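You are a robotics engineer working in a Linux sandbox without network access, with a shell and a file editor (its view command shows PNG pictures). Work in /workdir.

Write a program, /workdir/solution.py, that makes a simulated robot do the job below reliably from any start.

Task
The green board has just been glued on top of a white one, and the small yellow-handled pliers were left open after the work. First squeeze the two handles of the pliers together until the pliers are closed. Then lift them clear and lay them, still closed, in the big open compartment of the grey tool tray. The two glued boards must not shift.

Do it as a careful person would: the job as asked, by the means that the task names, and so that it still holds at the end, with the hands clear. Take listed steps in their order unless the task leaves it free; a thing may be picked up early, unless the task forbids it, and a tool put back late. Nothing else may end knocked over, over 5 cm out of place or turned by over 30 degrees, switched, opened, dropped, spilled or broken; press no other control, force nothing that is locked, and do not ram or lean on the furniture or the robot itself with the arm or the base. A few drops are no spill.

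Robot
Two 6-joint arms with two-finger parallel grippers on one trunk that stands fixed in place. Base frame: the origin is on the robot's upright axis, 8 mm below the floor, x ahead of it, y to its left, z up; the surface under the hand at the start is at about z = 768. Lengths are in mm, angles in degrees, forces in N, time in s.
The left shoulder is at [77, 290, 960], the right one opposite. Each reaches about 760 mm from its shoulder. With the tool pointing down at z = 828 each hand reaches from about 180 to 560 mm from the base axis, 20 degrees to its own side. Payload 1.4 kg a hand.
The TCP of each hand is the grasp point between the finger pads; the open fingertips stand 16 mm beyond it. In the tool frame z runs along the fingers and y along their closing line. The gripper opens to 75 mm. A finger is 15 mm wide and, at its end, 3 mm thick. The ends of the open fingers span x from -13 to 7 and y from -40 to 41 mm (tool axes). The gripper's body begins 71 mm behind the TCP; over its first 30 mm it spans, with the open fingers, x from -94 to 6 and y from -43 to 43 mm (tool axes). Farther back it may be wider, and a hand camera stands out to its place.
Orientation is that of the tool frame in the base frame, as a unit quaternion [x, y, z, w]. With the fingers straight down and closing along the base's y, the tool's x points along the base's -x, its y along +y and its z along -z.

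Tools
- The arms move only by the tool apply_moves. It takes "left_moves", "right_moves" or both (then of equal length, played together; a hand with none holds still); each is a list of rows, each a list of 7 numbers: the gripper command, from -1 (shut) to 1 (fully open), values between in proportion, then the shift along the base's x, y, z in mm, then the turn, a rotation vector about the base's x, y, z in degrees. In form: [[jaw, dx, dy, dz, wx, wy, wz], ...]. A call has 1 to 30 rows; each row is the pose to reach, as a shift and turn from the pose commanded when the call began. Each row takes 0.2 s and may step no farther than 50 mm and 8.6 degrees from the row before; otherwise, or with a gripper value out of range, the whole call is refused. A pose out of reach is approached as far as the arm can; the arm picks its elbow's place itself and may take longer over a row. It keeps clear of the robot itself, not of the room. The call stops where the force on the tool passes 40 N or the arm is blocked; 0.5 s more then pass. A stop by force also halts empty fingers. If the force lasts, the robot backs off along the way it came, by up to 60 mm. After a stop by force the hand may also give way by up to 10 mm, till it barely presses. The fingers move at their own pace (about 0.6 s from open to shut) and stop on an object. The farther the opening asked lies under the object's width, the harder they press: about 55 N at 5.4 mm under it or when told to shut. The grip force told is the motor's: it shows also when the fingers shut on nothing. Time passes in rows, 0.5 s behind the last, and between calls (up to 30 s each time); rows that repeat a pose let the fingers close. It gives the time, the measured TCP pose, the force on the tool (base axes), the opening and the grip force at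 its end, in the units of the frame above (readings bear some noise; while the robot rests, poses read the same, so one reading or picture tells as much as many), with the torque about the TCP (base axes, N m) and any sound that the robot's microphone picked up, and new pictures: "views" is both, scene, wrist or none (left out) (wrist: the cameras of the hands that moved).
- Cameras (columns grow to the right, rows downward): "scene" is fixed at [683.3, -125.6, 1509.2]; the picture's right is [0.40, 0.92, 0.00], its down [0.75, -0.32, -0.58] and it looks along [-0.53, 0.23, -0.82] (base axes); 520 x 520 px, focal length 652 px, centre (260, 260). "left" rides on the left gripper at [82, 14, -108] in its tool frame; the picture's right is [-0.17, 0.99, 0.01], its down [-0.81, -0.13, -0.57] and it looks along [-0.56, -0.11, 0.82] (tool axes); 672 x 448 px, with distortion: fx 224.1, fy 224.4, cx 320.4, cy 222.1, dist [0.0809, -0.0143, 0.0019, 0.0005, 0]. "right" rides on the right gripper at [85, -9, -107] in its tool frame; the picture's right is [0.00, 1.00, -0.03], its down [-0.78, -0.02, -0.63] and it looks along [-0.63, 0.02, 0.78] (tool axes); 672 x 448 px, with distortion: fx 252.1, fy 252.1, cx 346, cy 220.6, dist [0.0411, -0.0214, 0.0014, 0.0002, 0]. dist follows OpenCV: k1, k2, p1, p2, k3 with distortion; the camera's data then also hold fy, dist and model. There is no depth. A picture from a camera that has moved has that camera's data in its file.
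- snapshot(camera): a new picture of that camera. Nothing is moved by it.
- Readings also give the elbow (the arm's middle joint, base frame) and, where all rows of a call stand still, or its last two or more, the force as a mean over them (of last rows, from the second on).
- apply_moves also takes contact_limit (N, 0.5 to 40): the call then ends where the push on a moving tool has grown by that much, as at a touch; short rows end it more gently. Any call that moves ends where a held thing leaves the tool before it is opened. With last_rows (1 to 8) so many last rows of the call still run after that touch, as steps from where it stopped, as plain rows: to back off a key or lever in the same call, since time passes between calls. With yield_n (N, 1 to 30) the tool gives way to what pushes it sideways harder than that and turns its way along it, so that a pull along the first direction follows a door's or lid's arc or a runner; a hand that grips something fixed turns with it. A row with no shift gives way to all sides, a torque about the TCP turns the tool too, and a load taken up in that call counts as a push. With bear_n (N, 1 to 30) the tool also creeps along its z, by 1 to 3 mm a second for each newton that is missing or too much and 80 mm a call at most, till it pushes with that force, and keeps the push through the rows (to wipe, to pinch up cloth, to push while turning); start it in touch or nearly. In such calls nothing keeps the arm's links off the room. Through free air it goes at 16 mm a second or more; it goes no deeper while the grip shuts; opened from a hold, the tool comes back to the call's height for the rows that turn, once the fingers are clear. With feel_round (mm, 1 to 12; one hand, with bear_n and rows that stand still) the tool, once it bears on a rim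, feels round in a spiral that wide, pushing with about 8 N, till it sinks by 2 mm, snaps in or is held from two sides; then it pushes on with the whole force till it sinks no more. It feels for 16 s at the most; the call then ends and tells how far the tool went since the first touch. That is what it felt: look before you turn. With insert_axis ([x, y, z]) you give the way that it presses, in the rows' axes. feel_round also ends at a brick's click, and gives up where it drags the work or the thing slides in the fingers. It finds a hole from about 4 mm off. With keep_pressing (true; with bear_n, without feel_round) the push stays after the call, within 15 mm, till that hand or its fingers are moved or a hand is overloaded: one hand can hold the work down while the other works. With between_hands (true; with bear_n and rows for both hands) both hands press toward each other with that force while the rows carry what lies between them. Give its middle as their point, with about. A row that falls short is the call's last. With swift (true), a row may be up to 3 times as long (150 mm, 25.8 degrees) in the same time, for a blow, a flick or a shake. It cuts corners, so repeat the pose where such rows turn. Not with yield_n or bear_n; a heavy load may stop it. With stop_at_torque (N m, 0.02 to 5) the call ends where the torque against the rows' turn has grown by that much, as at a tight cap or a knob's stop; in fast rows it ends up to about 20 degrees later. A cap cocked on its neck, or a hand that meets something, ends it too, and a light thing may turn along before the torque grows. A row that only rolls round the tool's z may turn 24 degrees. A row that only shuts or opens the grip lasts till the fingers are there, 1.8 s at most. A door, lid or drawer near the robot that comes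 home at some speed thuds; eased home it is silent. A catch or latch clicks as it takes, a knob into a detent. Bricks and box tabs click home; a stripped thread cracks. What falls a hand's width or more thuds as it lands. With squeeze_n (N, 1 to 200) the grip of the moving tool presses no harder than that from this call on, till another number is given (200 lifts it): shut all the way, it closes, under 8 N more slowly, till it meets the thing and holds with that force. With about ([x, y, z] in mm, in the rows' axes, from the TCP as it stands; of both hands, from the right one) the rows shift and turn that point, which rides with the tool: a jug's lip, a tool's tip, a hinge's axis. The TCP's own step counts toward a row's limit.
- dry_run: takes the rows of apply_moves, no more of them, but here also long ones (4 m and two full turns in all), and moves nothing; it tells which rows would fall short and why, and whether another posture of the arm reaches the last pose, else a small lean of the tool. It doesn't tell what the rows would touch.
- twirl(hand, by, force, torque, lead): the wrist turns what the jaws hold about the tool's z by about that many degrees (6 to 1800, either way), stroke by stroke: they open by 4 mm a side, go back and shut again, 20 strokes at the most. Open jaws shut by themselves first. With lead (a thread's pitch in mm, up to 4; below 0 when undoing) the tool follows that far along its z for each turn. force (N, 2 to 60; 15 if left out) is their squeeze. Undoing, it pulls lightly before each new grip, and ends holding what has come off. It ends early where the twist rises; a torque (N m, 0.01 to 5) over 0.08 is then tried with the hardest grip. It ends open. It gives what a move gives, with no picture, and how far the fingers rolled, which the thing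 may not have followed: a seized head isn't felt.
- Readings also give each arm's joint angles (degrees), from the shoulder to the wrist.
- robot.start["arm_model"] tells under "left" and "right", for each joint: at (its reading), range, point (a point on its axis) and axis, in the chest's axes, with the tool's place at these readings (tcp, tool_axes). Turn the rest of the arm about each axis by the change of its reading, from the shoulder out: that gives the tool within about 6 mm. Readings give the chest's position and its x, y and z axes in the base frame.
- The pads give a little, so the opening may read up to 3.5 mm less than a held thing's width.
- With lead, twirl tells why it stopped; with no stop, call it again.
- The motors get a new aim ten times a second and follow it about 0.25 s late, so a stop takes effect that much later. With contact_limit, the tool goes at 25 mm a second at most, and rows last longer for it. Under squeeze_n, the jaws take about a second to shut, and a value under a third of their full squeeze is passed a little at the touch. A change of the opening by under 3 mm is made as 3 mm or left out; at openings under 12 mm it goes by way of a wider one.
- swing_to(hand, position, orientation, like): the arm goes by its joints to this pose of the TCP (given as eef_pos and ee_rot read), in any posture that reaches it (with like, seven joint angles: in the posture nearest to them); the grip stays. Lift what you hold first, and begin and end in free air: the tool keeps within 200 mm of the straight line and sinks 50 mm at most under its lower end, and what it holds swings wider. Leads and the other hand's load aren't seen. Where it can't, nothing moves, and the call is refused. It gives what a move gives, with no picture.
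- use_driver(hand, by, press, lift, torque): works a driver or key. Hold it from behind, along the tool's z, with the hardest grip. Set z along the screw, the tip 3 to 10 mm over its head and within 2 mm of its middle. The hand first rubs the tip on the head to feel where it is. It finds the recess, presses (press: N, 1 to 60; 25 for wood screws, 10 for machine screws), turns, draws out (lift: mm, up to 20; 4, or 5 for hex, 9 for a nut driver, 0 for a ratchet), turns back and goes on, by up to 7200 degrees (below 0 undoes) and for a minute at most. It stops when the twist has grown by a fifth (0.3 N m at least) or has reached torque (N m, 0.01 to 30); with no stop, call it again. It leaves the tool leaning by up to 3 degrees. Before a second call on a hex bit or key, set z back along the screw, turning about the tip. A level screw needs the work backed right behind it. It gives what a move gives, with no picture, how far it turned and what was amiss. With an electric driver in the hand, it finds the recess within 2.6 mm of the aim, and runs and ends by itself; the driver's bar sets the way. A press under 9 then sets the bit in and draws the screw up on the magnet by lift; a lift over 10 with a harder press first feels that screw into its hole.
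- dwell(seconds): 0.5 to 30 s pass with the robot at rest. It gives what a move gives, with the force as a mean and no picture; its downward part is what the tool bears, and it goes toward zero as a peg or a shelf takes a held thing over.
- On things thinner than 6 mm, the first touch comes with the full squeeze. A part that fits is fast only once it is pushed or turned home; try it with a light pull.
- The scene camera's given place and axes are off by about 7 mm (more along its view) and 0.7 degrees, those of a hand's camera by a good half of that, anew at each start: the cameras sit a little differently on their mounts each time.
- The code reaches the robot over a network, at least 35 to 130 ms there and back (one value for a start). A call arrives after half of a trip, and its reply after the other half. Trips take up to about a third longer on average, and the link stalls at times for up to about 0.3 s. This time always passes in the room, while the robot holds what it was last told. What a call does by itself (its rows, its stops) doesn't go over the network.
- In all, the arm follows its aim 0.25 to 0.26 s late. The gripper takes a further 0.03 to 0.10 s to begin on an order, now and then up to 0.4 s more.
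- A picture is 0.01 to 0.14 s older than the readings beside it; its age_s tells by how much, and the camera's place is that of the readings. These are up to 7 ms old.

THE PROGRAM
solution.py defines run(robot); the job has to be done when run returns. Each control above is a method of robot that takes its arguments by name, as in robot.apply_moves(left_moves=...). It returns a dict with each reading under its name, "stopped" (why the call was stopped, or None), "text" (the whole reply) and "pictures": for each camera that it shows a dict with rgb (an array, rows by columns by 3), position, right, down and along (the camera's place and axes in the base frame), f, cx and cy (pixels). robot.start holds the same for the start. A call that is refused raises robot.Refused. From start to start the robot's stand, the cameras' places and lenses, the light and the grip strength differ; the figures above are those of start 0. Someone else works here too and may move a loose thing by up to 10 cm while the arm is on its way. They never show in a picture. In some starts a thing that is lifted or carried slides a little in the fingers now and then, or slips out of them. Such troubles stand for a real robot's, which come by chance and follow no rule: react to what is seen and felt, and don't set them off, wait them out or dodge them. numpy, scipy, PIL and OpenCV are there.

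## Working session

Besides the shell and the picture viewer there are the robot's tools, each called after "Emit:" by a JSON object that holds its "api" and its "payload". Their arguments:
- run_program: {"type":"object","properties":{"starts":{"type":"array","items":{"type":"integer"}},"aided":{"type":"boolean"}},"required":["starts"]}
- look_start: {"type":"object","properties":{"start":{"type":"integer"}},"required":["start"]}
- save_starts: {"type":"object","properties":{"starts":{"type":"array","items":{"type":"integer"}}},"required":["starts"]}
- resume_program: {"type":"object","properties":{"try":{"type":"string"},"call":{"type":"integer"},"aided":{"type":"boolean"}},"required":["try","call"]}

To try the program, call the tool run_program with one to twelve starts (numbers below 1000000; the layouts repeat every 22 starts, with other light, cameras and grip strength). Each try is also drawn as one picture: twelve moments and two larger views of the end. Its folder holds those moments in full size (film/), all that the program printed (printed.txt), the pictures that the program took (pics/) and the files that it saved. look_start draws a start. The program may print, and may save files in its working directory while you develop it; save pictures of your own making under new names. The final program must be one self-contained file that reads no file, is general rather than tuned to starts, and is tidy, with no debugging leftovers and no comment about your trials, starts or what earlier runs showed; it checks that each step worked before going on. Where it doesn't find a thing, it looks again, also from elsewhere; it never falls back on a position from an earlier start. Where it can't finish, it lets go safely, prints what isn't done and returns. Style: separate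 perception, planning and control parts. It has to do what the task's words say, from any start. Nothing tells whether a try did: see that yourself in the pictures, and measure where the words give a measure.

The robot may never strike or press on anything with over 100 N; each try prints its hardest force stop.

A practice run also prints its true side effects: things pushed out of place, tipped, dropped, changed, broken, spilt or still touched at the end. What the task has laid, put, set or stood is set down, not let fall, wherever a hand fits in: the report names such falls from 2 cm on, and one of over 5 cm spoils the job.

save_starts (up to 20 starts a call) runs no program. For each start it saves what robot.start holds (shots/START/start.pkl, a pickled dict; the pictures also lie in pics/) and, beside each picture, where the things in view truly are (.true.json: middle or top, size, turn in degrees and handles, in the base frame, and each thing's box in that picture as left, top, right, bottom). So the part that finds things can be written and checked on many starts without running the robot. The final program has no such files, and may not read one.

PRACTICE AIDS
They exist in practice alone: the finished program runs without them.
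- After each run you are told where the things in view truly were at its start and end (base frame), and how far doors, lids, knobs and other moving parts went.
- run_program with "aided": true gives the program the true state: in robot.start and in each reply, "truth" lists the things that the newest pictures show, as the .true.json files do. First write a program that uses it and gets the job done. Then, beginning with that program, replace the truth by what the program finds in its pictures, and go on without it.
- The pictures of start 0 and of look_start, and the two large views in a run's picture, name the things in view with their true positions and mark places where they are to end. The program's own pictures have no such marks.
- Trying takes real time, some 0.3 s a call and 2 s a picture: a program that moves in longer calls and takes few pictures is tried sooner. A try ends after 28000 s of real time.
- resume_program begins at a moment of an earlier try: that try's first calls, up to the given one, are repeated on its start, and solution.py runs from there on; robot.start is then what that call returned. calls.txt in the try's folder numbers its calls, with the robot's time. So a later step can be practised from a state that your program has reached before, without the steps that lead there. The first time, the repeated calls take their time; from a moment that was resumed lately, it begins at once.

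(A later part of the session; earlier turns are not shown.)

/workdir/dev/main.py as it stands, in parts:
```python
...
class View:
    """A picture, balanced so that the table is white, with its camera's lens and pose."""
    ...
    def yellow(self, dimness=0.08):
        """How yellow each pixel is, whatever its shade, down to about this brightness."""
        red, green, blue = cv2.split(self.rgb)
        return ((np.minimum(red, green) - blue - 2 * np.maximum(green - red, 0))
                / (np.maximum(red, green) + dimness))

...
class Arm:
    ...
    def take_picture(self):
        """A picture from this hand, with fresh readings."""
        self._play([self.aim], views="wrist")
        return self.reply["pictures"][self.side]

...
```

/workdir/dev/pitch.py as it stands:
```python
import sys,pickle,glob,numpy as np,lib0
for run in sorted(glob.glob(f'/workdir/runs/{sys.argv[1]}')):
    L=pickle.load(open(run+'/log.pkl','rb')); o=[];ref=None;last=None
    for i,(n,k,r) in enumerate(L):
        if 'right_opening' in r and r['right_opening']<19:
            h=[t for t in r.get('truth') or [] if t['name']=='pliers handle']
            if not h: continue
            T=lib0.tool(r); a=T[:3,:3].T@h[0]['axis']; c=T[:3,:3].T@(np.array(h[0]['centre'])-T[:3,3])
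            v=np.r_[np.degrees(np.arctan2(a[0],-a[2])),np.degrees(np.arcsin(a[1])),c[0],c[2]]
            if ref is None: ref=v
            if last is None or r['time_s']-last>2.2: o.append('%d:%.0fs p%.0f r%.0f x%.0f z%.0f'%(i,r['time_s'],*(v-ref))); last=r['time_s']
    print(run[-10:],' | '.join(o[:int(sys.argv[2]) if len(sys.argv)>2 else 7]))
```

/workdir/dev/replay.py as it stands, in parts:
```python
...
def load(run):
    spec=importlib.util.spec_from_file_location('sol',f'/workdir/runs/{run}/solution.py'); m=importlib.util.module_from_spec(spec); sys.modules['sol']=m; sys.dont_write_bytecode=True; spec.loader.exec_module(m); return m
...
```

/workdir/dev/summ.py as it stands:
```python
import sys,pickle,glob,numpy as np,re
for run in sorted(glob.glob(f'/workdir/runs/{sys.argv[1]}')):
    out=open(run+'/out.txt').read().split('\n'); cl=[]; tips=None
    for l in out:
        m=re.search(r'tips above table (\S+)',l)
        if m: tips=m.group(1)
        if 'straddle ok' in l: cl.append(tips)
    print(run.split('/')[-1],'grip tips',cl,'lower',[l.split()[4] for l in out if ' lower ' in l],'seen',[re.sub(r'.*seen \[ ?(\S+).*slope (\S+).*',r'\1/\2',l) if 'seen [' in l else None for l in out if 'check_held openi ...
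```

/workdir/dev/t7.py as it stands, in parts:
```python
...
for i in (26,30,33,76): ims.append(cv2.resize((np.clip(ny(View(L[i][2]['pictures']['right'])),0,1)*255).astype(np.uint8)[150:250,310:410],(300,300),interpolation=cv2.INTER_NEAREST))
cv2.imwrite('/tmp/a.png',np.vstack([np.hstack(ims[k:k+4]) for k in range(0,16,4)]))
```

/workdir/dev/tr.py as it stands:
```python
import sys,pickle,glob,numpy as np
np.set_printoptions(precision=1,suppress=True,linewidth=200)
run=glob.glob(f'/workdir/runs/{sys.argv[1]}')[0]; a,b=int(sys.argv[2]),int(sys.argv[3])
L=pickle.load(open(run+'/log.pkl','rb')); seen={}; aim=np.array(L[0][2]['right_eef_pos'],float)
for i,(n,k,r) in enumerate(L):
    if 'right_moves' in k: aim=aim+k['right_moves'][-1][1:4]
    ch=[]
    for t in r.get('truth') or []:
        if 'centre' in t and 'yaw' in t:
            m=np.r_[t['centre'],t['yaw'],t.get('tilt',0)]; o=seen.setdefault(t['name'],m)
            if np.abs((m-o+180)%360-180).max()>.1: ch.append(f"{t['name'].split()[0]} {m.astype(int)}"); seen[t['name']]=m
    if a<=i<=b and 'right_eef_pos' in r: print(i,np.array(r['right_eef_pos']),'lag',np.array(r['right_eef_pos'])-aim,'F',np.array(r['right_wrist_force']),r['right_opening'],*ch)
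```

Emit:
{"api": "run_program", "payload": {"starts": [39,9,10,11,12,13,14,15,16,18], "aided": true}}

```text
start 39: the program ran to its end; ended at 81 s after 60 calls; force stops 0; side effects: none; picture: runs/013_start39/film.png
truly, at the start (base frame, mm): small pliers middle [380.0, -118.0, 788.0], turned -178.0 degrees; pliers handle middle [373.0, -108.0, 788.0], turned to -0.1 degrees (shut -16.0, open 3.0); grey tool tray top [301.0, 111.0, 762.0], turned -178.0 degrees; green printed cover middle [380.0, -118.0, 778.0], turned -178.0 degrees; white printed plaque middle [380.0, -118.0, 766.0], turned -178.0 degrees; grey tool tray middle [324.0, 79.0, 773.0], turned -178.0 degrees; blue screwdriver middle [358.0, 110.0, 771.0], turned -178.0 degrees; white yarn skein middle [507.0, 52.0, 799.0], turned -9.0 degrees; crochet hook middle [430.0, 199.0, 763.0], turned -178.0 degrees; yarn end middle [550.0, -6.0, 766.0]; white printed bracket middle [644.0, -270.0, 781.0], turned -178.0 degrees; white yarn length middle [510.0, 217.0, 767.0]; black tweezers middle [574.0, 122.0, 766.0], turned -178.0 degrees; hex driver middle [592.0, 200.0, 765.0], turned -178.0 degrees
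truly, at the end (base frame, mm): small pliers middle [290.0, 103.0, 768.0], turned 175.0 degrees; pliers handle middle [291.0, 111.0, 768.0], turned to -16.0 degrees (shut -16.0, open 3.0); grey tool tray top [301.0, 111.0, 762.0], turned -178.0 degrees; green printed cover middle [380.0, -118.0, 778.0], turned -178.0 degrees; white printed plaque middle [380.0, -118.0, 766.0], turned -178.0 degrees; blue screwdriver middle [358.0, 110.0, 771.0], turned -178.0 degrees; grey tool tray middle [324.0, 79.0, 773.0], turned -178.0 degrees; crochet hook middle [430.0, 199.0, 763.0], turned -178.0 degrees; white yarn skein middle [507.0, 52.0, 799.0], turned -9.0 degrees; white yarn length middle [510.0, 217.0, 767.0]; tweezer leg middle [573.0, 116.0, 764.0], turned to -0.0 degrees (shut 0.0, open 6.0); hex driver middle [592.0, 200.0, 765.0], turned -178.0 degrees
truly, parts that move: pliers handle turns from -16 (shut) to 3 (open) degrees: -0.1 at the start, -16 to -0.1 on the way, -16 at the end; tweezer leg turns from 0 (shut) to 6 (open) degrees: -0 at the start, -0 to -0 on the way, -0 at the end
Done: the pliers lie closed in the tray's big compartment.

start 9: the program ran to its end; ended at 85 s after 64 calls; force stops 0; side effects: none; picture: runs/013_start9/film.png
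truly, at the start (base frame, mm): small pliers middle [347.0, -143.0, 789.0], turned -180.0 degrees; pliers handle middle [340.0, -132.0, 789.0], turned to -0.0 degrees (shut -16.0, open 3.0); grey tool tray top [274.0, 87.0, 763.0], turned -180.0 degrees; green printed cover middle [347.0, -143.0, 778.0], turned -180.0 degrees; white printed plaque middle [347.0, -143.0, 766.0], turned -180.0 degrees; grey tool tray middle [296.0, 56.0, 773.0], turned -180.0 degrees; blue screwdriver middle [331.0, 85.0, 771.0], turned -180.0 degrees; white yarn skein middle [478.0, 24.0, 799.0], turned -11.0 degrees; crochet hook middle [406.0, 172.0, 763.0], turned -180.0 degrees; white yarn length middle [485.0, 189.0, 767.0]; tweezer leg middle [560.0, 64.0, 764.0], turned to -0.0 degrees (shut 0.0, open 6.0); black tweezers middle [563.0, 68.0, 766.0], turned 163.0 degrees; white printed bracket middle [607.0, -302.0, 784.0], turned -180.0 degrees; hex driver middle [567.0, 169.0, 766.0], turned -180.0 degrees
truly, at the end (base frame, mm): small pliers middle [257.0, 88.0, 769.0], turned -176.0 degrees; pliers handle middle [257.0, 97.0, 769.0], turned to -16.0 degrees (shut -16.0, open 3.0); grey tool tray top [274.0, 87.0, 763.0], turned -180.0 degrees; green printed cover middle [347.0, -143.0, 778.0], turned -180.0 degrees; white printed plaque middle [347.0, -143.0, 766.0], turned -180.0 degrees; blue screwdriver middle [331.0, 85.0, 771.0], turned -180.0 degrees; grey tool tray middle [296.0, 56.0, 773.0], turned -180.0 degrees; crochet hook middle [406.0, 172.0, 763.0], turned -180.0 degrees; white yarn skein middle [478.0, 24.0, 799.0], turned -11.0 degrees; white yarn length middle [485.0, 189.0, 767.0]; hex driver middle [567.0, 169.0, 766.0], turned -180.0 degrees
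truly, parts that move: pliers handle turns from -16 (shut) to 3 (open) degrees: -0 at the start, -16 to -0 on the way, -16 at the end; tweezer leg turns from 0 (shut) to 6 (open) degrees: -0 at the start, -0 to -0 on the way, -0 at the end
Done: the pliers lie closed in the tray's big compartment.

start 10: the program ran to its end; ended at 83 s after 57 calls; force stops 0; side effects: none; picture: runs/013_start10/film.png
truly, at the start (base frame, mm): small pliers middle [332.0, -195.0, 789.0], turned 175.0 degrees; pliers handle middle [327.0, -184.0, 789.0], turned to -0.0 degrees (shut -16.0, open 3.0); grey tool tray top [287.0, 35.0, 763.0], turned 175.0 degrees; green printed cover middle [332.0, -195.0, 779.0], turned 175.0 degrees; white printed plaque middle [332.0, -195.0, 767.0], turned 175.0 degrees; grey tool tray middle [306.0, 1.0, 773.0], turned 175.0 degrees; blue screwdriver middle [336.0, 32.0, 772.0], turned 175.0 degrees; white yarn skein middle [478.0, -41.0, 799.0], turned -16.0 degrees; crochet hook middle [418.0, 114.0, 763.0], turned 175.0 degrees; white printed bracket middle [578.0, -376.0, 783.0], turned 175.0 degrees; white yarn length middle [502.0, 129.0, 767.0]; yarn end middle [515.0, -103.0, 767.0]; tweezer leg middle [551.0, 15.0, 765.0], turned to -0.0 degrees (shut 0.0, open 6.0); black tweezers middle [553.0, 21.0, 767.0], turned 175.0 degrees; hex driver middle [579.0, 97.0, 767.0], turned 175.0 degrees; black usb charger middle [256.0, -775.0, 776.0], turned -165.0 degrees
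truly, at the end (base frame, mm): small pliers middle [277.0, 31.0, 769.0], turned 179.0 degrees; pliers handle middle [277.0, 40.0, 769.0], turned to -16.0 degrees (shut -16.0, open 3.0); grey tool tray top [288.0, 35.0, 763.0], turned 175.0 degrees; green printed cover middle [332.0, -195.0, 779.0], turned 175.0 degrees; white printed plaque middle [332.0, -195.0, 767.0], turned 175.0 degrees; blue screwdriver middle [336.0, 32.0, 772.0], turned 175.0 degrees; grey tool tray middle [306.0, 2.0, 773.0], turned 175.0 degrees; crochet hook middle [418.0, 114.0, 763.0], turned 175.0 degrees; white yarn skein middle [478.0, -41.0, 799.0], turned -16.0 degrees; white yarn length middle [502.0, 129.0, 767.0]; tweezer leg middle [551.0, 15.0, 765.0], turned to -0.0 degrees (shut 0.0, open 6.0); yarn end middle [515.0, -103.0, 767.0]; black tweezers middle [553.0, 21.0, 767.0], turned 175.0 degrees; hex driver middle [579.0, 97.0, 767.0], turned 175.0 degrees
truly, parts that move: pliers handle turns from -16 (shut) to 3 (open) degrees: -0 at the start, -16 to -0 on the way, -16 at the end; tweezer leg turns from 0 (shut) to 6 (open) degrees: -0 at the start, -0 to -0 on the way, -0 at the end
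Done: the pliers lie closed in the tray's big compartment.

start 11: the program ran to its end; ended at 74 s after 50 calls; force stops 0; side effects: none; picture: runs/013_start11/film.png
truly, at the start (base frame, mm): small pliers middle [415.0, -150.0, 780.0], turned 174.0 degrees; pliers handle middle [410.0, -138.0, 781.0], turned to -0.1 degrees (shut -16.0, open 3.0); grey tool tray top [376.0, 84.0, 755.0], turned 175.0 degrees; green printed cover middle [415.0, -150.0, 770.0], turned 174.0 degrees; white printed plaque middle [415.0, -150.0, 758.0], turned 174.0 degrees; grey tool tray middle [394.0, 51.0, 765.0], turned 175.0 degrees; blue screwdriver middle [424.0, 78.0, 763.0], turned 174.0 degrees; white yarn skein middle [564.0, 1.0, 791.0], turned -17.0 degrees; crochet hook middle [509.0, 157.0, 755.0], turned 174.0 degrees; yarn end middle [599.0, -62.0, 758.0]; white yarn length middle [599.0, 170.0, 759.0]; tweezer leg middle [639.0, 55.0, 757.0], turned to -0.0 degrees (shut 0.0, open 6.0); black tweezers middle [641.0, 61.0, 758.0], turned 173.0 degrees; white printed bracket middle [655.0, -337.0, 774.0], turned 174.0 degrees
truly, at the end (base frame, mm): small pliers middle [358.0, 86.0, 760.0], turned 58.0 degrees; pliers handle middle [365.0, 82.0, 761.0], turned to -16.0 degrees (shut -16.0, open 3.0); grey tool tray top [376.0, 84.0, 755.0], turned 175.0 degrees; green printed cover middle [415.0, -150.0, 770.0], turned 174.0 degrees; white printed plaque middle [415.0, -150.0, 758.0], turned 174.0 degrees; blue screwdriver middle [424.0, 78.0, 763.0], turned 174.0 degrees; grey tool tray middle [394.0, 51.0, 765.0], turned 175.0 degrees; crochet hook middle [509.0, 157.0, 755.0], turned 174.0 degrees; white yarn skein middle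 [564.0, 1.0, 791.0], turned -17.0 degrees; white yarn length middle [599.0, 170.0, 759.0]; tweezer leg middle [639.0, 55.0, 757.0], turned to -0.0 degrees (shut 0.0, open 6.0); black tweezers middle [641.0, 61.0, 758.0], turned 173.0 degrees; yarn end middle [599.0, -62.0, 758.0]; hex driver middle [670.0, 136.0, 758.0], turned 174.0 degrees
truly, parts that move: pliers handle turns from -16 (shut) to 3 (open) degrees: -0.1 at the start, -16 to -0.1 on the way, -16 at the end; tweezer leg turns from 0 (shut) to 6 (open) degrees: -0 at the start, -0 to -0 on the way, -0 at the end
Done: the pliers lie closed in the tray's big compartment.

start 12: the program ran to its end; ended at 80 s after 60 calls; force stops 0; side effects: none; picture: runs/013_start12/film.png
truly, at the start (base frame, mm): small pliers middle [375.0, -205.0, 780.0], turned 177.0 degrees; pliers handle middle [369.0, -194.0, 780.0], turned to -0.0 degrees (shut -16.0, open 3.0); grey tool tray top [316.0, 28.0, 754.0], turned 177.0 degrees; green printed cover middle [375.0, -205.0, 770.0], turned 177.0 degrees; white printed plaque middle [375.0, -205.0, 758.0], turned 177.0 degrees; grey tool tray middle [335.0, -4.0, 764.0], turned 177.0 degrees; blue screwdriver middle [370.0, 22.0, 762.0], turned 177.0 degrees; crochet hook middle [450.0, 107.0, 754.0], turned 177.0 degrees; white yarn skein middle [515.0, -45.0, 790.0], turned -14.0 degrees; white yarn length middle [524.0, 126.0, 759.0]; tweezer leg middle [586.0, 13.0, 756.0], turned to -0.0 degrees (shut 0.0, open 6.0); black tweezers middle [588.0, 19.0, 758.0], turned 177.0 degrees; hex driver middle [612.0, 95.0, 757.0], turned 177.0 degrees; white printed bracket middle [626.0, -378.0, 773.0], turned 177.0 degrees
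truly, at the end (base frame, mm): small pliers middle [307.0, 26.0, 759.0], turned 172.0 degrees; pliers handle middle [308.0, 35.0, 760.0], turned to -16.0 degrees (shut -16.0, open 3.0); grey tool tray top [316.0, 28.0, 754.0], turned 177.0 degrees; green printed cover middle [375.0, -205.0, 770.0], turned 177.0 degrees; white printed plaque middle [375.0, -205.0, 758.0], turned 177.0 degrees; blue screwdriver middle [370.0, 22.0, 762.0], turned 177.0 degrees; grey tool tray middle [335.0, -4.0, 764.0], turned 177.0 degrees; crochet hook middle [450.0, 107.0, 754.0], turned 177.0 degrees; white yarn skein middle [515.0, -45.0, 790.0], turned -14.0 degrees; white yarn length middle [524.0, 126.0, 759.0]; tweezer leg middle [586.0, 13.0, 756.0], turned to -0.0 degrees (shut 0.0, open 6.0); black tweezers middle [588.0, 19.0, 758.0], turned 177.0 degrees; hex driver middle [612.0, 95.0, 757.0], turned 177.0 degrees
truly, parts that move: pliers handle turns from -16 (shut) to 3 (open) degrees: -0 at the start, -16 to -0 on the way, -16 at the end; tweezer leg turns from 0 (shut) to 6 (open) degrees: -0 at the start, -0 to -0 on the way, -0 at the end
Done: the pliers lie closed in the tray's big compartment.

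start 13: the program ran to its end; ended at 79 s after 56 calls; force stops 0; side effects: none; picture: runs/013_start13/film.png
truly, at the start (base frame, mm): small pliers middle [393.0, -171.0, 790.0], turned -178.0 degrees; pliers handle middle [386.0, -160.0, 790.0], turned to -0.0 degrees (shut -16.0, open 3.0); grey tool tray top [321.0, 46.0, 764.0], turned -168.0 degrees; green printed cover middle [393.0, -171.0, 780.0], turned -178.0 degrees; white printed plaque middle [393.0, -171.0, 768.0], turned -178.0 degrees; grey tool tray middle [348.0, 21.0, 774.0], turned -168.0 degrees; blue screwdriver middle [369.0, 55.0, 772.0], turned -178.0 degrees; crochet hook middle [443.0, 146.0, 764.0], turned -178.0 degrees; white yarn skein middle [519.0, 0.0, 800.0], turned -9.0 degrees; white yarn length middle [535.0, 167.0, 768.0]; tweezer leg middle [586.0, 64.0, 766.0], turned to -0.0 degrees (shut 0.0, open 6.0); white printed bracket middle [658.0, -322.0, 785.0], turned -178.0 degrees; hex driver middle [604.0, 148.0, 767.0], turned -178.0 degrees
truly, at the end (base frame, mm): small pliers middle [308.0, 49.0, 770.0], turned -164.0 degrees; pliers handle middle [305.0, 57.0, 770.0], turned to -16.0 degrees (shut -16.0, open 3.0); grey tool tray top [322.0, 46.0, 764.0], turned -168.0 degrees; green printed cover middle [393.0, -171.0, 780.0], turned -178.0 degrees; white printed plaque middle [393.0, -171.0, 768.0], turned -178.0 degrees; blue screwdriver middle [369.0, 55.0, 772.0], turned -178.0 degrees; grey tool tray middle [348.0, 21.0, 774.0], turned -168.0 degrees; crochet hook middle [443.0, 146.0, 764.0], turned -178.0 degrees; white yarn skein middle [519.0, 0.0, 800.0], turned -9.0 degrees; white yarn length middle [535.0, 167.0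, 768.0]; tweezer leg middle [586.0, 64.0, 766.0], turned to -0.0 degrees (shut 0.0, open 6.0); hex driver middle [604.0, 148.0, 767.0], turned -178.0 degrees
truly, parts that move: pliers handle turns from -16 (shut) to 3 (open) degrees: -0 at the start, -16 to -0 on the way, -16 at the end; tweezer leg turns from 0 (shut) to 6 (open) degrees: -0 at the start, -0 to -0 on the way, -0 at the end
Done: the pliers lie closed in the tray's big compartment.

start 14: the program ran to its end; ended at 87 s after 63 calls; force stops 0; side effects: none; picture: runs/013_start14/film.png
truly, at the start (base frame, mm): small pliers middle [412.0, -75.0, 783.0], turned -174.0 degrees; pliers handle middle [405.0, -65.0, 784.0], turned to -0.1 degrees (shut -16.0, open 3.0); grey tool tray top [320.0, 143.0, 758.0], turned -175.0 degrees; green printed cover middle [412.0, -76.0, 773.0], turned -174.0 degrees; white printed plaque middle [412.0, -76.0, 761.0], turned -174.0 degrees; grey tool tray middle [344.0, 114.0, 767.0], turned -175.0 degrees; blue screwdriver middle [373.0, 149.0, 766.0], turned -174.0 degrees; white yarn skein middle [527.0, 103.0, 794.0], turned -5.0 degrees; crochet hook middle [441.0, 244.0, 758.0], turned -174.0 degrees; yarn end middle [575.0, 48.0, 761.0]; white yarn length middle [521.0, 275.0, 762.0]; black tweezers middle [596.0, 170.0, 761.0], turned -178.0 degrees; hex driver middle [602.0, 257.0, 761.0], turned -174.0 degrees; white printed bracket middle [686.0, -209.0, 777.0], turned -174.0 degrees
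truly, at the end (base frame, mm): small pliers middle [322.0, 146.0, 763.0], turned -102.0 degrees; pliers handle middle [314.0, 147.0, 763.0], turned to -16.0 degrees (shut -16.0, open 3.0); grey tool tray top [320.0, 142.0, 758.0], turned -175.0 degrees; green printed cover middle [412.0, -76.0, 773.0], turned -174.0 degrees; white printed plaque middle [412.0, -76.0, 761.0], turned -174.0 degrees; grey tool tray middle [343.0, 114.0, 767.0], turned -175.0 degrees; blue screwdriver middle [373.0, 149.0, 766.0], turned -174.0 degrees; crochet hook middle [441.0, 244.0, 758.0], turned -174.0 degrees; white yarn skein middle [527.0, 103.0, 794.0], turned -5.0 degrees; white yarn length middle [521.0, 275.0, 762.0]; yarn end middle [575.0, 48.0, 761.0]; black tweezers middle [596.0, 170.0, 761.0], turned -178.0 degrees; hex driver middle [602.0, 257.0, 761.0], turned -174.0 degrees
truly, parts that move: pliers handle turns from -16 (shut) to 3 (open) degrees: -0.1 at the start, -16 to -0.1 on the way, -16 at the end; tweezer leg turns from 0 (shut) to 6 (open) degrees: -0 at the start, -0 to -0 on the way, -0 at the end
Done: the pliers lie closed in the tray's big compartment.

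start 15: the program ran to its end; ended at 74 s after 53 calls; force stops 0; side effects: none; picture: runs/013_start15/film.png
truly, at the start (base frame, mm): small pliers middle [336.0, -124.0, 786.0], turned 178.0 degrees; pliers handle middle [330.0, -113.0, 786.0], turned to -0.0 degrees (shut -16.0, open 3.0); grey tool tray top [280.0, 107.0, 760.0], turned 180.0 degrees; green printed cover middle [336.0, -124.0, 775.0], turned 178.0 degrees; white printed plaque middle [336.0, -124.0, 763.0], turned 178.0 degrees; blue screwdriver middle [329.0, 103.0, 768.0], turned 178.0 degrees; grey tool tray middle [301.0, 76.0, 769.0], turned 180.0 degrees; white yarn skein middle [475.0, 37.0, 796.0], turned -13.0 degrees; crochet hook middle [409.0, 189.0, 760.0], turned 178.0 degrees; white yarn length middle [497.0, 207.0, 764.0]; yarn end middle [514.0, -24.0, 763.0]; tweezer leg middle [545.0, 96.0, 762.0], turned to -0.0 degrees (shut 0.0, open 6.0); black tweezers middle [547.0, 101.0, 764.0], turned 177.0 degrees; hex driver middle [570.0, 178.0, 763.0], turned 178.0 degrees; white printed bracket middle [589.0, -295.0, 780.0], turned 178.0 degrees
truly, at the end (base frame, mm): small pliers middle [264.0, 104.0, 765.0], turned -177.0 degrees; pliers handle middle [264.0, 113.0, 766.0], turned to -16.0 degrees (shut -16.0, open 3.0); grey tool tray top [280.0, 107.0, 760.0], turned 180.0 degrees; green printed cover middle [336.0, -124.0, 775.0], turned 178.0 degrees; white printed plaque middle [336.0, -124.0, 763.0], turned 178.0 degrees; blue screwdriver middle [329.0, 104.0, 768.0], turned 178.0 degrees; grey tool tray middle [301.0, 76.0, 769.0], turned 180.0 degrees; crochet hook middle [409.0, 189.0, 760.0], turned 178.0 degrees; white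 yarn skein middle [475.0, 37.0, 796.0], turned -13.0 degrees; white yarn length middle [497.0, 207.0, 764.0]; tweezer leg middle [545.0, 96.0, 762.0], turned to -0.0 degrees (shut 0.0, open 6.0); black tweezers middle [547.0, 101.0, 764.0], turned 177.0 degrees; hex driver middle [570.0, 178.0, 763.0], turned 178.0 degrees
truly, parts that move: pliers handle turns from -16 (shut) to 3 (open) degrees: -0 at the start, -16 to -0 on the way, -16 at the end; tweezer leg turns from 0 (shut) to 6 (open) degrees: -0 at the start, -0 to -0 on the way, -0 at the end
Done: the pliers lie closed in the tray's big compartment.

start 16: the program ran to its end; ended at 78 s after 59 calls; force stops 0; side effects: none; picture: runs/013_start16/film.png
truly, at the start (base frame, mm): small pliers middle [441.0, -99.0, 786.0], turned -176.0 degrees; pliers handle middle [434.0, -89.0, 787.0], turned to 0.0 degrees (shut -16.0, open 3.0); grey tool tray top [353.0, 126.0, 761.0], turned -176.0 degrees; green printed cover middle [441.0, -99.0, 776.0], turned -176.0 degrees; white printed plaque middle [441.0, -99.0, 764.0], turned -176.0 degrees; grey tool tray middle [377.0, 96.0, 771.0], turned -176.0 degrees; blue screwdriver middle [410.0, 127.0, 769.0], turned -176.0 degrees; crochet hook middle [479.0, 219.0, 761.0], turned -176.0 degrees; white yarn skein middle [561.0, 76.0, 797.0], turned -7.0 degrees; white yarn length middle [560.0, 248.0, 765.0]; tweezer leg middle [639.0, 130.0, 762.0], turned to -0.0 degrees (shut 0.0, open 6.0); hex driver middle [640.0, 227.0, 764.0], turned -176.0 degrees; white printed bracket middle [711.0, -241.0, 779.0], turned -176.0 degrees
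truly, at the end (base frame, mm): small pliers middle [340.0, 125.0, 766.0], turned 79.0 degrees; pliers handle middle [348.0, 124.0, 766.0], turned to -16.0 degrees (shut -16.0, open 3.0); grey tool tray top [353.0, 126.0, 761.0], turned -176.0 degrees; green printed cover middle [441.0, -99.0, 776.0], turned -176.0 degrees; white printed plaque middle [441.0, -99.0, 764.0], turned -176.0 degrees; blue screwdriver middle [410.0, 127.0, 769.0], turned -176.0 degrees; grey tool tray middle [377.0, 96.0, 771.0], turned -176.0 degrees; crochet hook middle [479.0, 219.0, 761.0], turned -176.0 degrees; white yarn skein middle [561.0, 76.0, 797.0], turned -7.0 degrees; white yarn length middle [560.0, 248.0, 765.0]; tweezer leg middle [639.0, 130.0, 762.0], turned to -0.0 degrees (shut 0.0, open 6.0); hex driver middle [640.0, 227.0, 764.0], turned -176.0 degrees
truly, parts that move: pliers handle turns from -16 (shut) to 3 (open) degrees: 0 at the start, -16 to 0 on the way, -16 at the end; tweezer leg turns from 0 (shut) to 6 (open) degrees: -0 at the start, -0 to -0 on the way, -0 at the end
Done: the pliers lie closed in the tray's big compartment.

start 18: the program ran to its end; ended at 78 s after 52 calls; force stops 0; side effects: none; picture: runs/013_start18/film.png
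truly, at the start (base frame, mm): small pliers middle [331.0, -172.0, 785.0], turned 173.0 degrees; pliers handle middle [326.0, -161.0, 786.0], turned to -0.0 degrees (shut -16.0, open 3.0); grey tool tray top [287.0, 66.0, 760.0], turned 173.0 degrees; green printed cover middle [331.0, -172.0, 775.0], turned 173.0 degrees; white printed plaque middle [331.0, -172.0, 763.0], turned 173.0 degrees; grey tool tray middle [305.0, 31.0, 770.0], turned 173.0 degrees; blue screwdriver middle [343.0, 57.0, 768.0], turned 173.0 degrees; crochet hook middle [428.0, 134.0, 760.0], turned 173.0 degrees; white yarn skein middle [482.0, -23.0, 796.0], turned -18.0 degrees; white yarn length middle [521.0, 142.0, 764.0]; yarn end middle [516.0, -86.0, 763.0]; tweezer leg middle [557.0, 30.0, 762.0], turned to -0.0 degrees (shut 0.0, open 6.0); black tweezers middle [559.0, 36.0, 763.0], turned 173.0 degrees; white printed bracket middle [570.0, -362.0, 778.0], turned 173.0 degrees; hex driver middle [588.0, 111.0, 763.0], turned 173.0 degrees
truly, at the end (base frame, mm): small pliers middle [294.0, 69.0, 765.0], turned 177.0 degrees; pliers handle middle [295.0, 77.0, 766.0], turned to -16.0 degrees (shut -16.0, open 3.0); grey tool tray top [287.0, 66.0, 760.0], turned 173.0 degrees; green printed cover middle [331.0, -172.0, 775.0], turned 173.0 degrees; white printed plaque middle [331.0, -172.0, 763.0], turned 173.0 degrees; blue screwdriver middle [343.0, 57.0, 768.0], turned 173.0 degrees; grey tool tray middle [305.0, 31.0, 770.0], turned 173.0 degrees; crochet hook middle [428.0, 134.0, 760.0], turned 173.0 degrees; white yarn skein middle [482.0, -23.0, 796.0], turned -18.0 degrees; white yarn length middle [521.0, 142.0, 764.0]; tweezer leg middle [557.0, 30.0, 762.0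], turned to -0.0 degrees (shut 0.0, open 6.0); black tweezers middle [559.0, 36.0, 763.0], turned 173.0 degrees; yarn end middle [516.0, -86.0, 763.0]; hex driver middle [588.0, 111.0, 763.0], turned 173.0 degrees
truly, parts that move: pliers handle turns from -16 (shut) to 3 (open) degrees: -0 at the start, -16 to -0 on the way, -16 at the end; tweezer leg turns from 0 (shut) to 6 (open) degrees: -0 at the start, -0 to -0 on the way, -0 at the end
Done: the pliers lie closed in the tray's big compartment.
```

```bash
cd /workdir/dev; python3 summ.py '013*'; python3 pitch.py '013*' 4; grep -E "look|check_held" ../runs/012_start0/out.txt | sed -n '7,14p' | cut -c1-200
```

```text
013_start10 grip tips ['25.2'] lower ['True', 'False'] seen ['36.9/2.1', '37.5/4.9', '37.2/4.0', '37.1/3.5'] []
013_start11 grip tips ['26.2'] lower ['True', 'False'] seen ['36.3/1.3', '37.1/4.5', '37./0.9', '37.1/0.9'] []
013_start12 grip tips ['26.2'] lower ['True', 'False'] seen ['32.9/-0.2', '33.8/3.4', '33.3/2.4', '33.3/2.1'] []
013_start13 grip tips ['25.8'] lower ['True', 'False'] seen ['39./3.3', '39.2/4.4', '39./0.5', '38.4/-1.7'] []
013_start14 grip tips ['26.8'] lower ['True', 'False'] seen ['36.8/-0.2', '37.6/3.1', '37.2/2.0', '37.2/1.7', '37.2/1.2'] []
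013_start15 grip tips ['26.0'] lower ['True', 'False'] seen ['39.7/1.0', '40.4/4.3', '40./3.8', '39.8/2.9'] []
013_start16 grip tips ['26.5'] lower ['True', 'False'] seen ['33.9/1.9', '34./2.3', '34.1/1.8', '34./1.5'] []
013_start18 grip tips ['25.6'] lower ['True', 'False'] seen ['35.4/-0.8', '36.6/4.1', '36.1/3.0', '36.2/2.9'] []
013_start39 grip tips ['25.8'] lower ['True', 'False'] seen ['35.2/0.4', '35.6/3.1', '35.7/0.3', '35.6/0.6', '35.6/0.2'] []
013_start9 grip tips ['25.9'] lower ['True', 'False'] seen ['39./1.9', '39.2/2.9', '38.9/3.1', '38.9/2.8'] []
13_start10 29:39s p0 r0 x0 z0 | 31:42s p-0 r0 x-1 z0 | 33:49s p-0 r2 x-0 z2 | 35:56s p-0 r2 x-0 z2
13_start11 25:34s p0 r0 x0 z0 | 27:36s p-0 r-0 x0 z1 | 29:45s p1 r3 x1 z-0 | 31:50s p1 r3 x1 z0
13_start12 26:34s p0 r0 x0 z0 | 28:37s p0 r0 x-0 z1 | 30:44s p-1 r-1 x1 z3 | 32:49s p-2 r-1 x2 z2
13_start13 25:34s p0 r0 x0 z0 | 27:37s p-1 r-0 x1 z1 | 29:44s p4 r-1 x-2 z3 | 31:49s p4 r-1 x-2 z3
13_start14 25:34s p0 r0 x0 z0 | 27:36s p-0 r0 x-1 z1 | 29:44s p1 r-1 x7 z3 | 31:49s p1 r-1 x7 z4
13_start15 25:32s p0 r0 x0 z0 | 27:34s p0 r0 x-0 z1 | 29:43s p-1 r-0 x3 z4 | 31:47s p-1 r-0 x1 z5
13_start16 23:30s p0 r0 x0 z0 | 25:33s p0 r0 x0 z0 | 27:42s p0 r-1 x0 z3 | 29:46s p0 r-2 x2 z2
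13_start18 25:34s p0 r0 x0 z0 | 27:37s p-0 r-0 x0 z1 | 29:46s p0 r1 x-1 z4 | 31:52s p0 r1 x-0 z4
13_start39 25:33s p0 r0 x0 z0 | 27:36s p-0 r0 x1 z0 | 29:43s p5 r1 x2 z6 | 31:48s p4 r1 x3 z5
013_start9 28:36s p0 r0 x0 z0 | 30:38s p0 r0 x-0 z-0 | 32:47s p-1 r-1 x-0 z3 | 34:52s p-2 r-1 x1 z4
[26 33s] check_held opening 12.2 force 54.8 held [32.1 -0.9 16.5] yaw 179.9 slope -0.3 size 0.954 spread 4.5  seen [32.1 -0.3 16.3] yaw 179.6 slope -0.1 size 0.954 spread 4.5 
[28 36s] look ['board', 'tray'] err [ 6.9  3.4  1.6 -1.1  0.2 -1.9] tips above table 41.5 tilt 1.5 lag -9.8 tcp [414.9 -74.1 829.3]
[28 36s] check_held opening 12.2 force 55.2 held [32.1 -0.9 16.5] yaw 179.9 slope -0.3 size 0.954 spread 4.5  seen [32.9 -0.  14.5] yaw -179.9 slope 2.7 size 0.954 spread 4.5 
[30 44s] look ['tray'] err [-1.  -5.6 -2.  -1.8  0.3 -1.9] tips above table 48.9 tilt 1.5 lag 2.6 tcp [342.2 126.1 836.6]
[30 44s] check_held opening 12.2 force 54.7 held [32.1 -0.9 16.5] yaw 179.9 slope -0.3 size 0.954 spread 4.5  seen [32.9 -0.8 14.2] yaw 178.6 slope 3.1 size 0.954 spread 4.5 
[32 49s] look ['tray'] err [-1.6 -5.7 -2.7 -2.   0.3 -1.8] tips above table 40.0 tilt 1.0 lag -9.4 tcp [327.2 115.2 827.8]
[32 49s] check_held opening 12.2 force 54.7 held [32.1 -0.9 16.5] yaw 179.9 slope -0.3 size 0.954 spread 4.5  seen [32.7 -0.5 14.8] yaw 179.1 slope 2.3 size 0.954 spread 4.5 
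[35 56s] check_held opening 12.2 force 54.5 held [32.1 -0.9 16.5] yaw 179.9 slope -0.3 size 0.954 spread 4.5  seen [32.6 -0.6 14.6] yaw 179.1 slope 2.6 size 0.954 spread 4.5 
```

```bash
cd /workdir/dev; cat > t8.py <<'E'
from main import *
import pickle,glob,sys
row=[]
for run in sys.argv[1:]:
    L=pickle.load(open('/workdir/runs/'+run+'/log.pkl','rb')); c=None
    for i,(n,k,r) in enumerate(L):
        if r.get('right_opening',99)<19 and 'right' in r['pictures']:
            v=View(r['pictures']['right'])
            if c is None: c=np.rint(np.argwhere(v.yellow(.6)>.6*v.yellow(.6).max()).mean(0)).astype(int)
            im=np.pad(r['pictures']['right']['rgb'],((100,0),(0,0),(0,0)))[c[0]-45:c[0]+150,c[1]-22:c[1]+22][:,:,::-1]
            im=cv2.resize(im,None,fx=4,fy=4,interpolation=cv2.INTER_CUBIC); cv2.putText(im,f"{i} {r['right_opening']}",(2,770),0,.6,(0,0,255),2); row.append(im)
im=np.hstack(row); im[::40,::4]=(0,0,255); cv2.imwrite('/tmp/a.png',im)
E
python3 t8.py 013_start39 013_start13;  python3 tr.py 013_start39 26 36; grep -c . ../runs/013_start39/calls.txt
```

```text
26 [378.5 -94.8 801.7] lag [1.2 0.9 1.7] F [0.8 0.4 0.5] 13.4
27 [377.  -95.7 819.9] lag [-1.5 -0.9 -5.8] F [ 2.   1.  -1.9] 13.4 small [ 376 -119  806 -171    1]
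28 [377.  -95.7 819.8] lag [-1.5 -0.9 -5.9] F [ 2.5  1.6 -1.8] 13.4
29 [308.9 129.9 826.8] lag [0.9 0.6 2.8] F [ 1.1  0.2 -0.8] 13.4 small [308 104 805 175   8]
30 [308.9 129.8 826.7] lag [0.9 0.5 2.7] F [-2.9 -5.2 -1. ] 13.4
31 [296.8 129.8 830.3] lag [ 3.2 -0.3  2.3] F [ -5.7 -10.5  -1.2] 13.4 small [294 101 810 175   4]
32 [296.8 129.8 830.5] lag [ 3.2 -0.3  2.5] F [-2.8 -6.2 -0.1] 13.4
33 [294.  132.  814.5] lag [3.5 0.4 2.7] F [4.2 5.6 0.4] 13.4 small [292 102 794 175   4]
34 [291.9 128.7 792.1] lag [ 1.7 -2.3 -1.5] F [-2.7 -6.  -0.8] 13.4 small [290 101 772 175   3]
35 [291.9 128.9 792.3] lag [ 1.7 -2.1 -1.3] F [ 0.3 -1.4 -1.2] 13.4
36 [292.  130.6 792. ] lag [ 1.8 -0.4  1.4] F [ 2.8  3.6 -0.7] 13.4 small [290 102 772 175   3]
60
```

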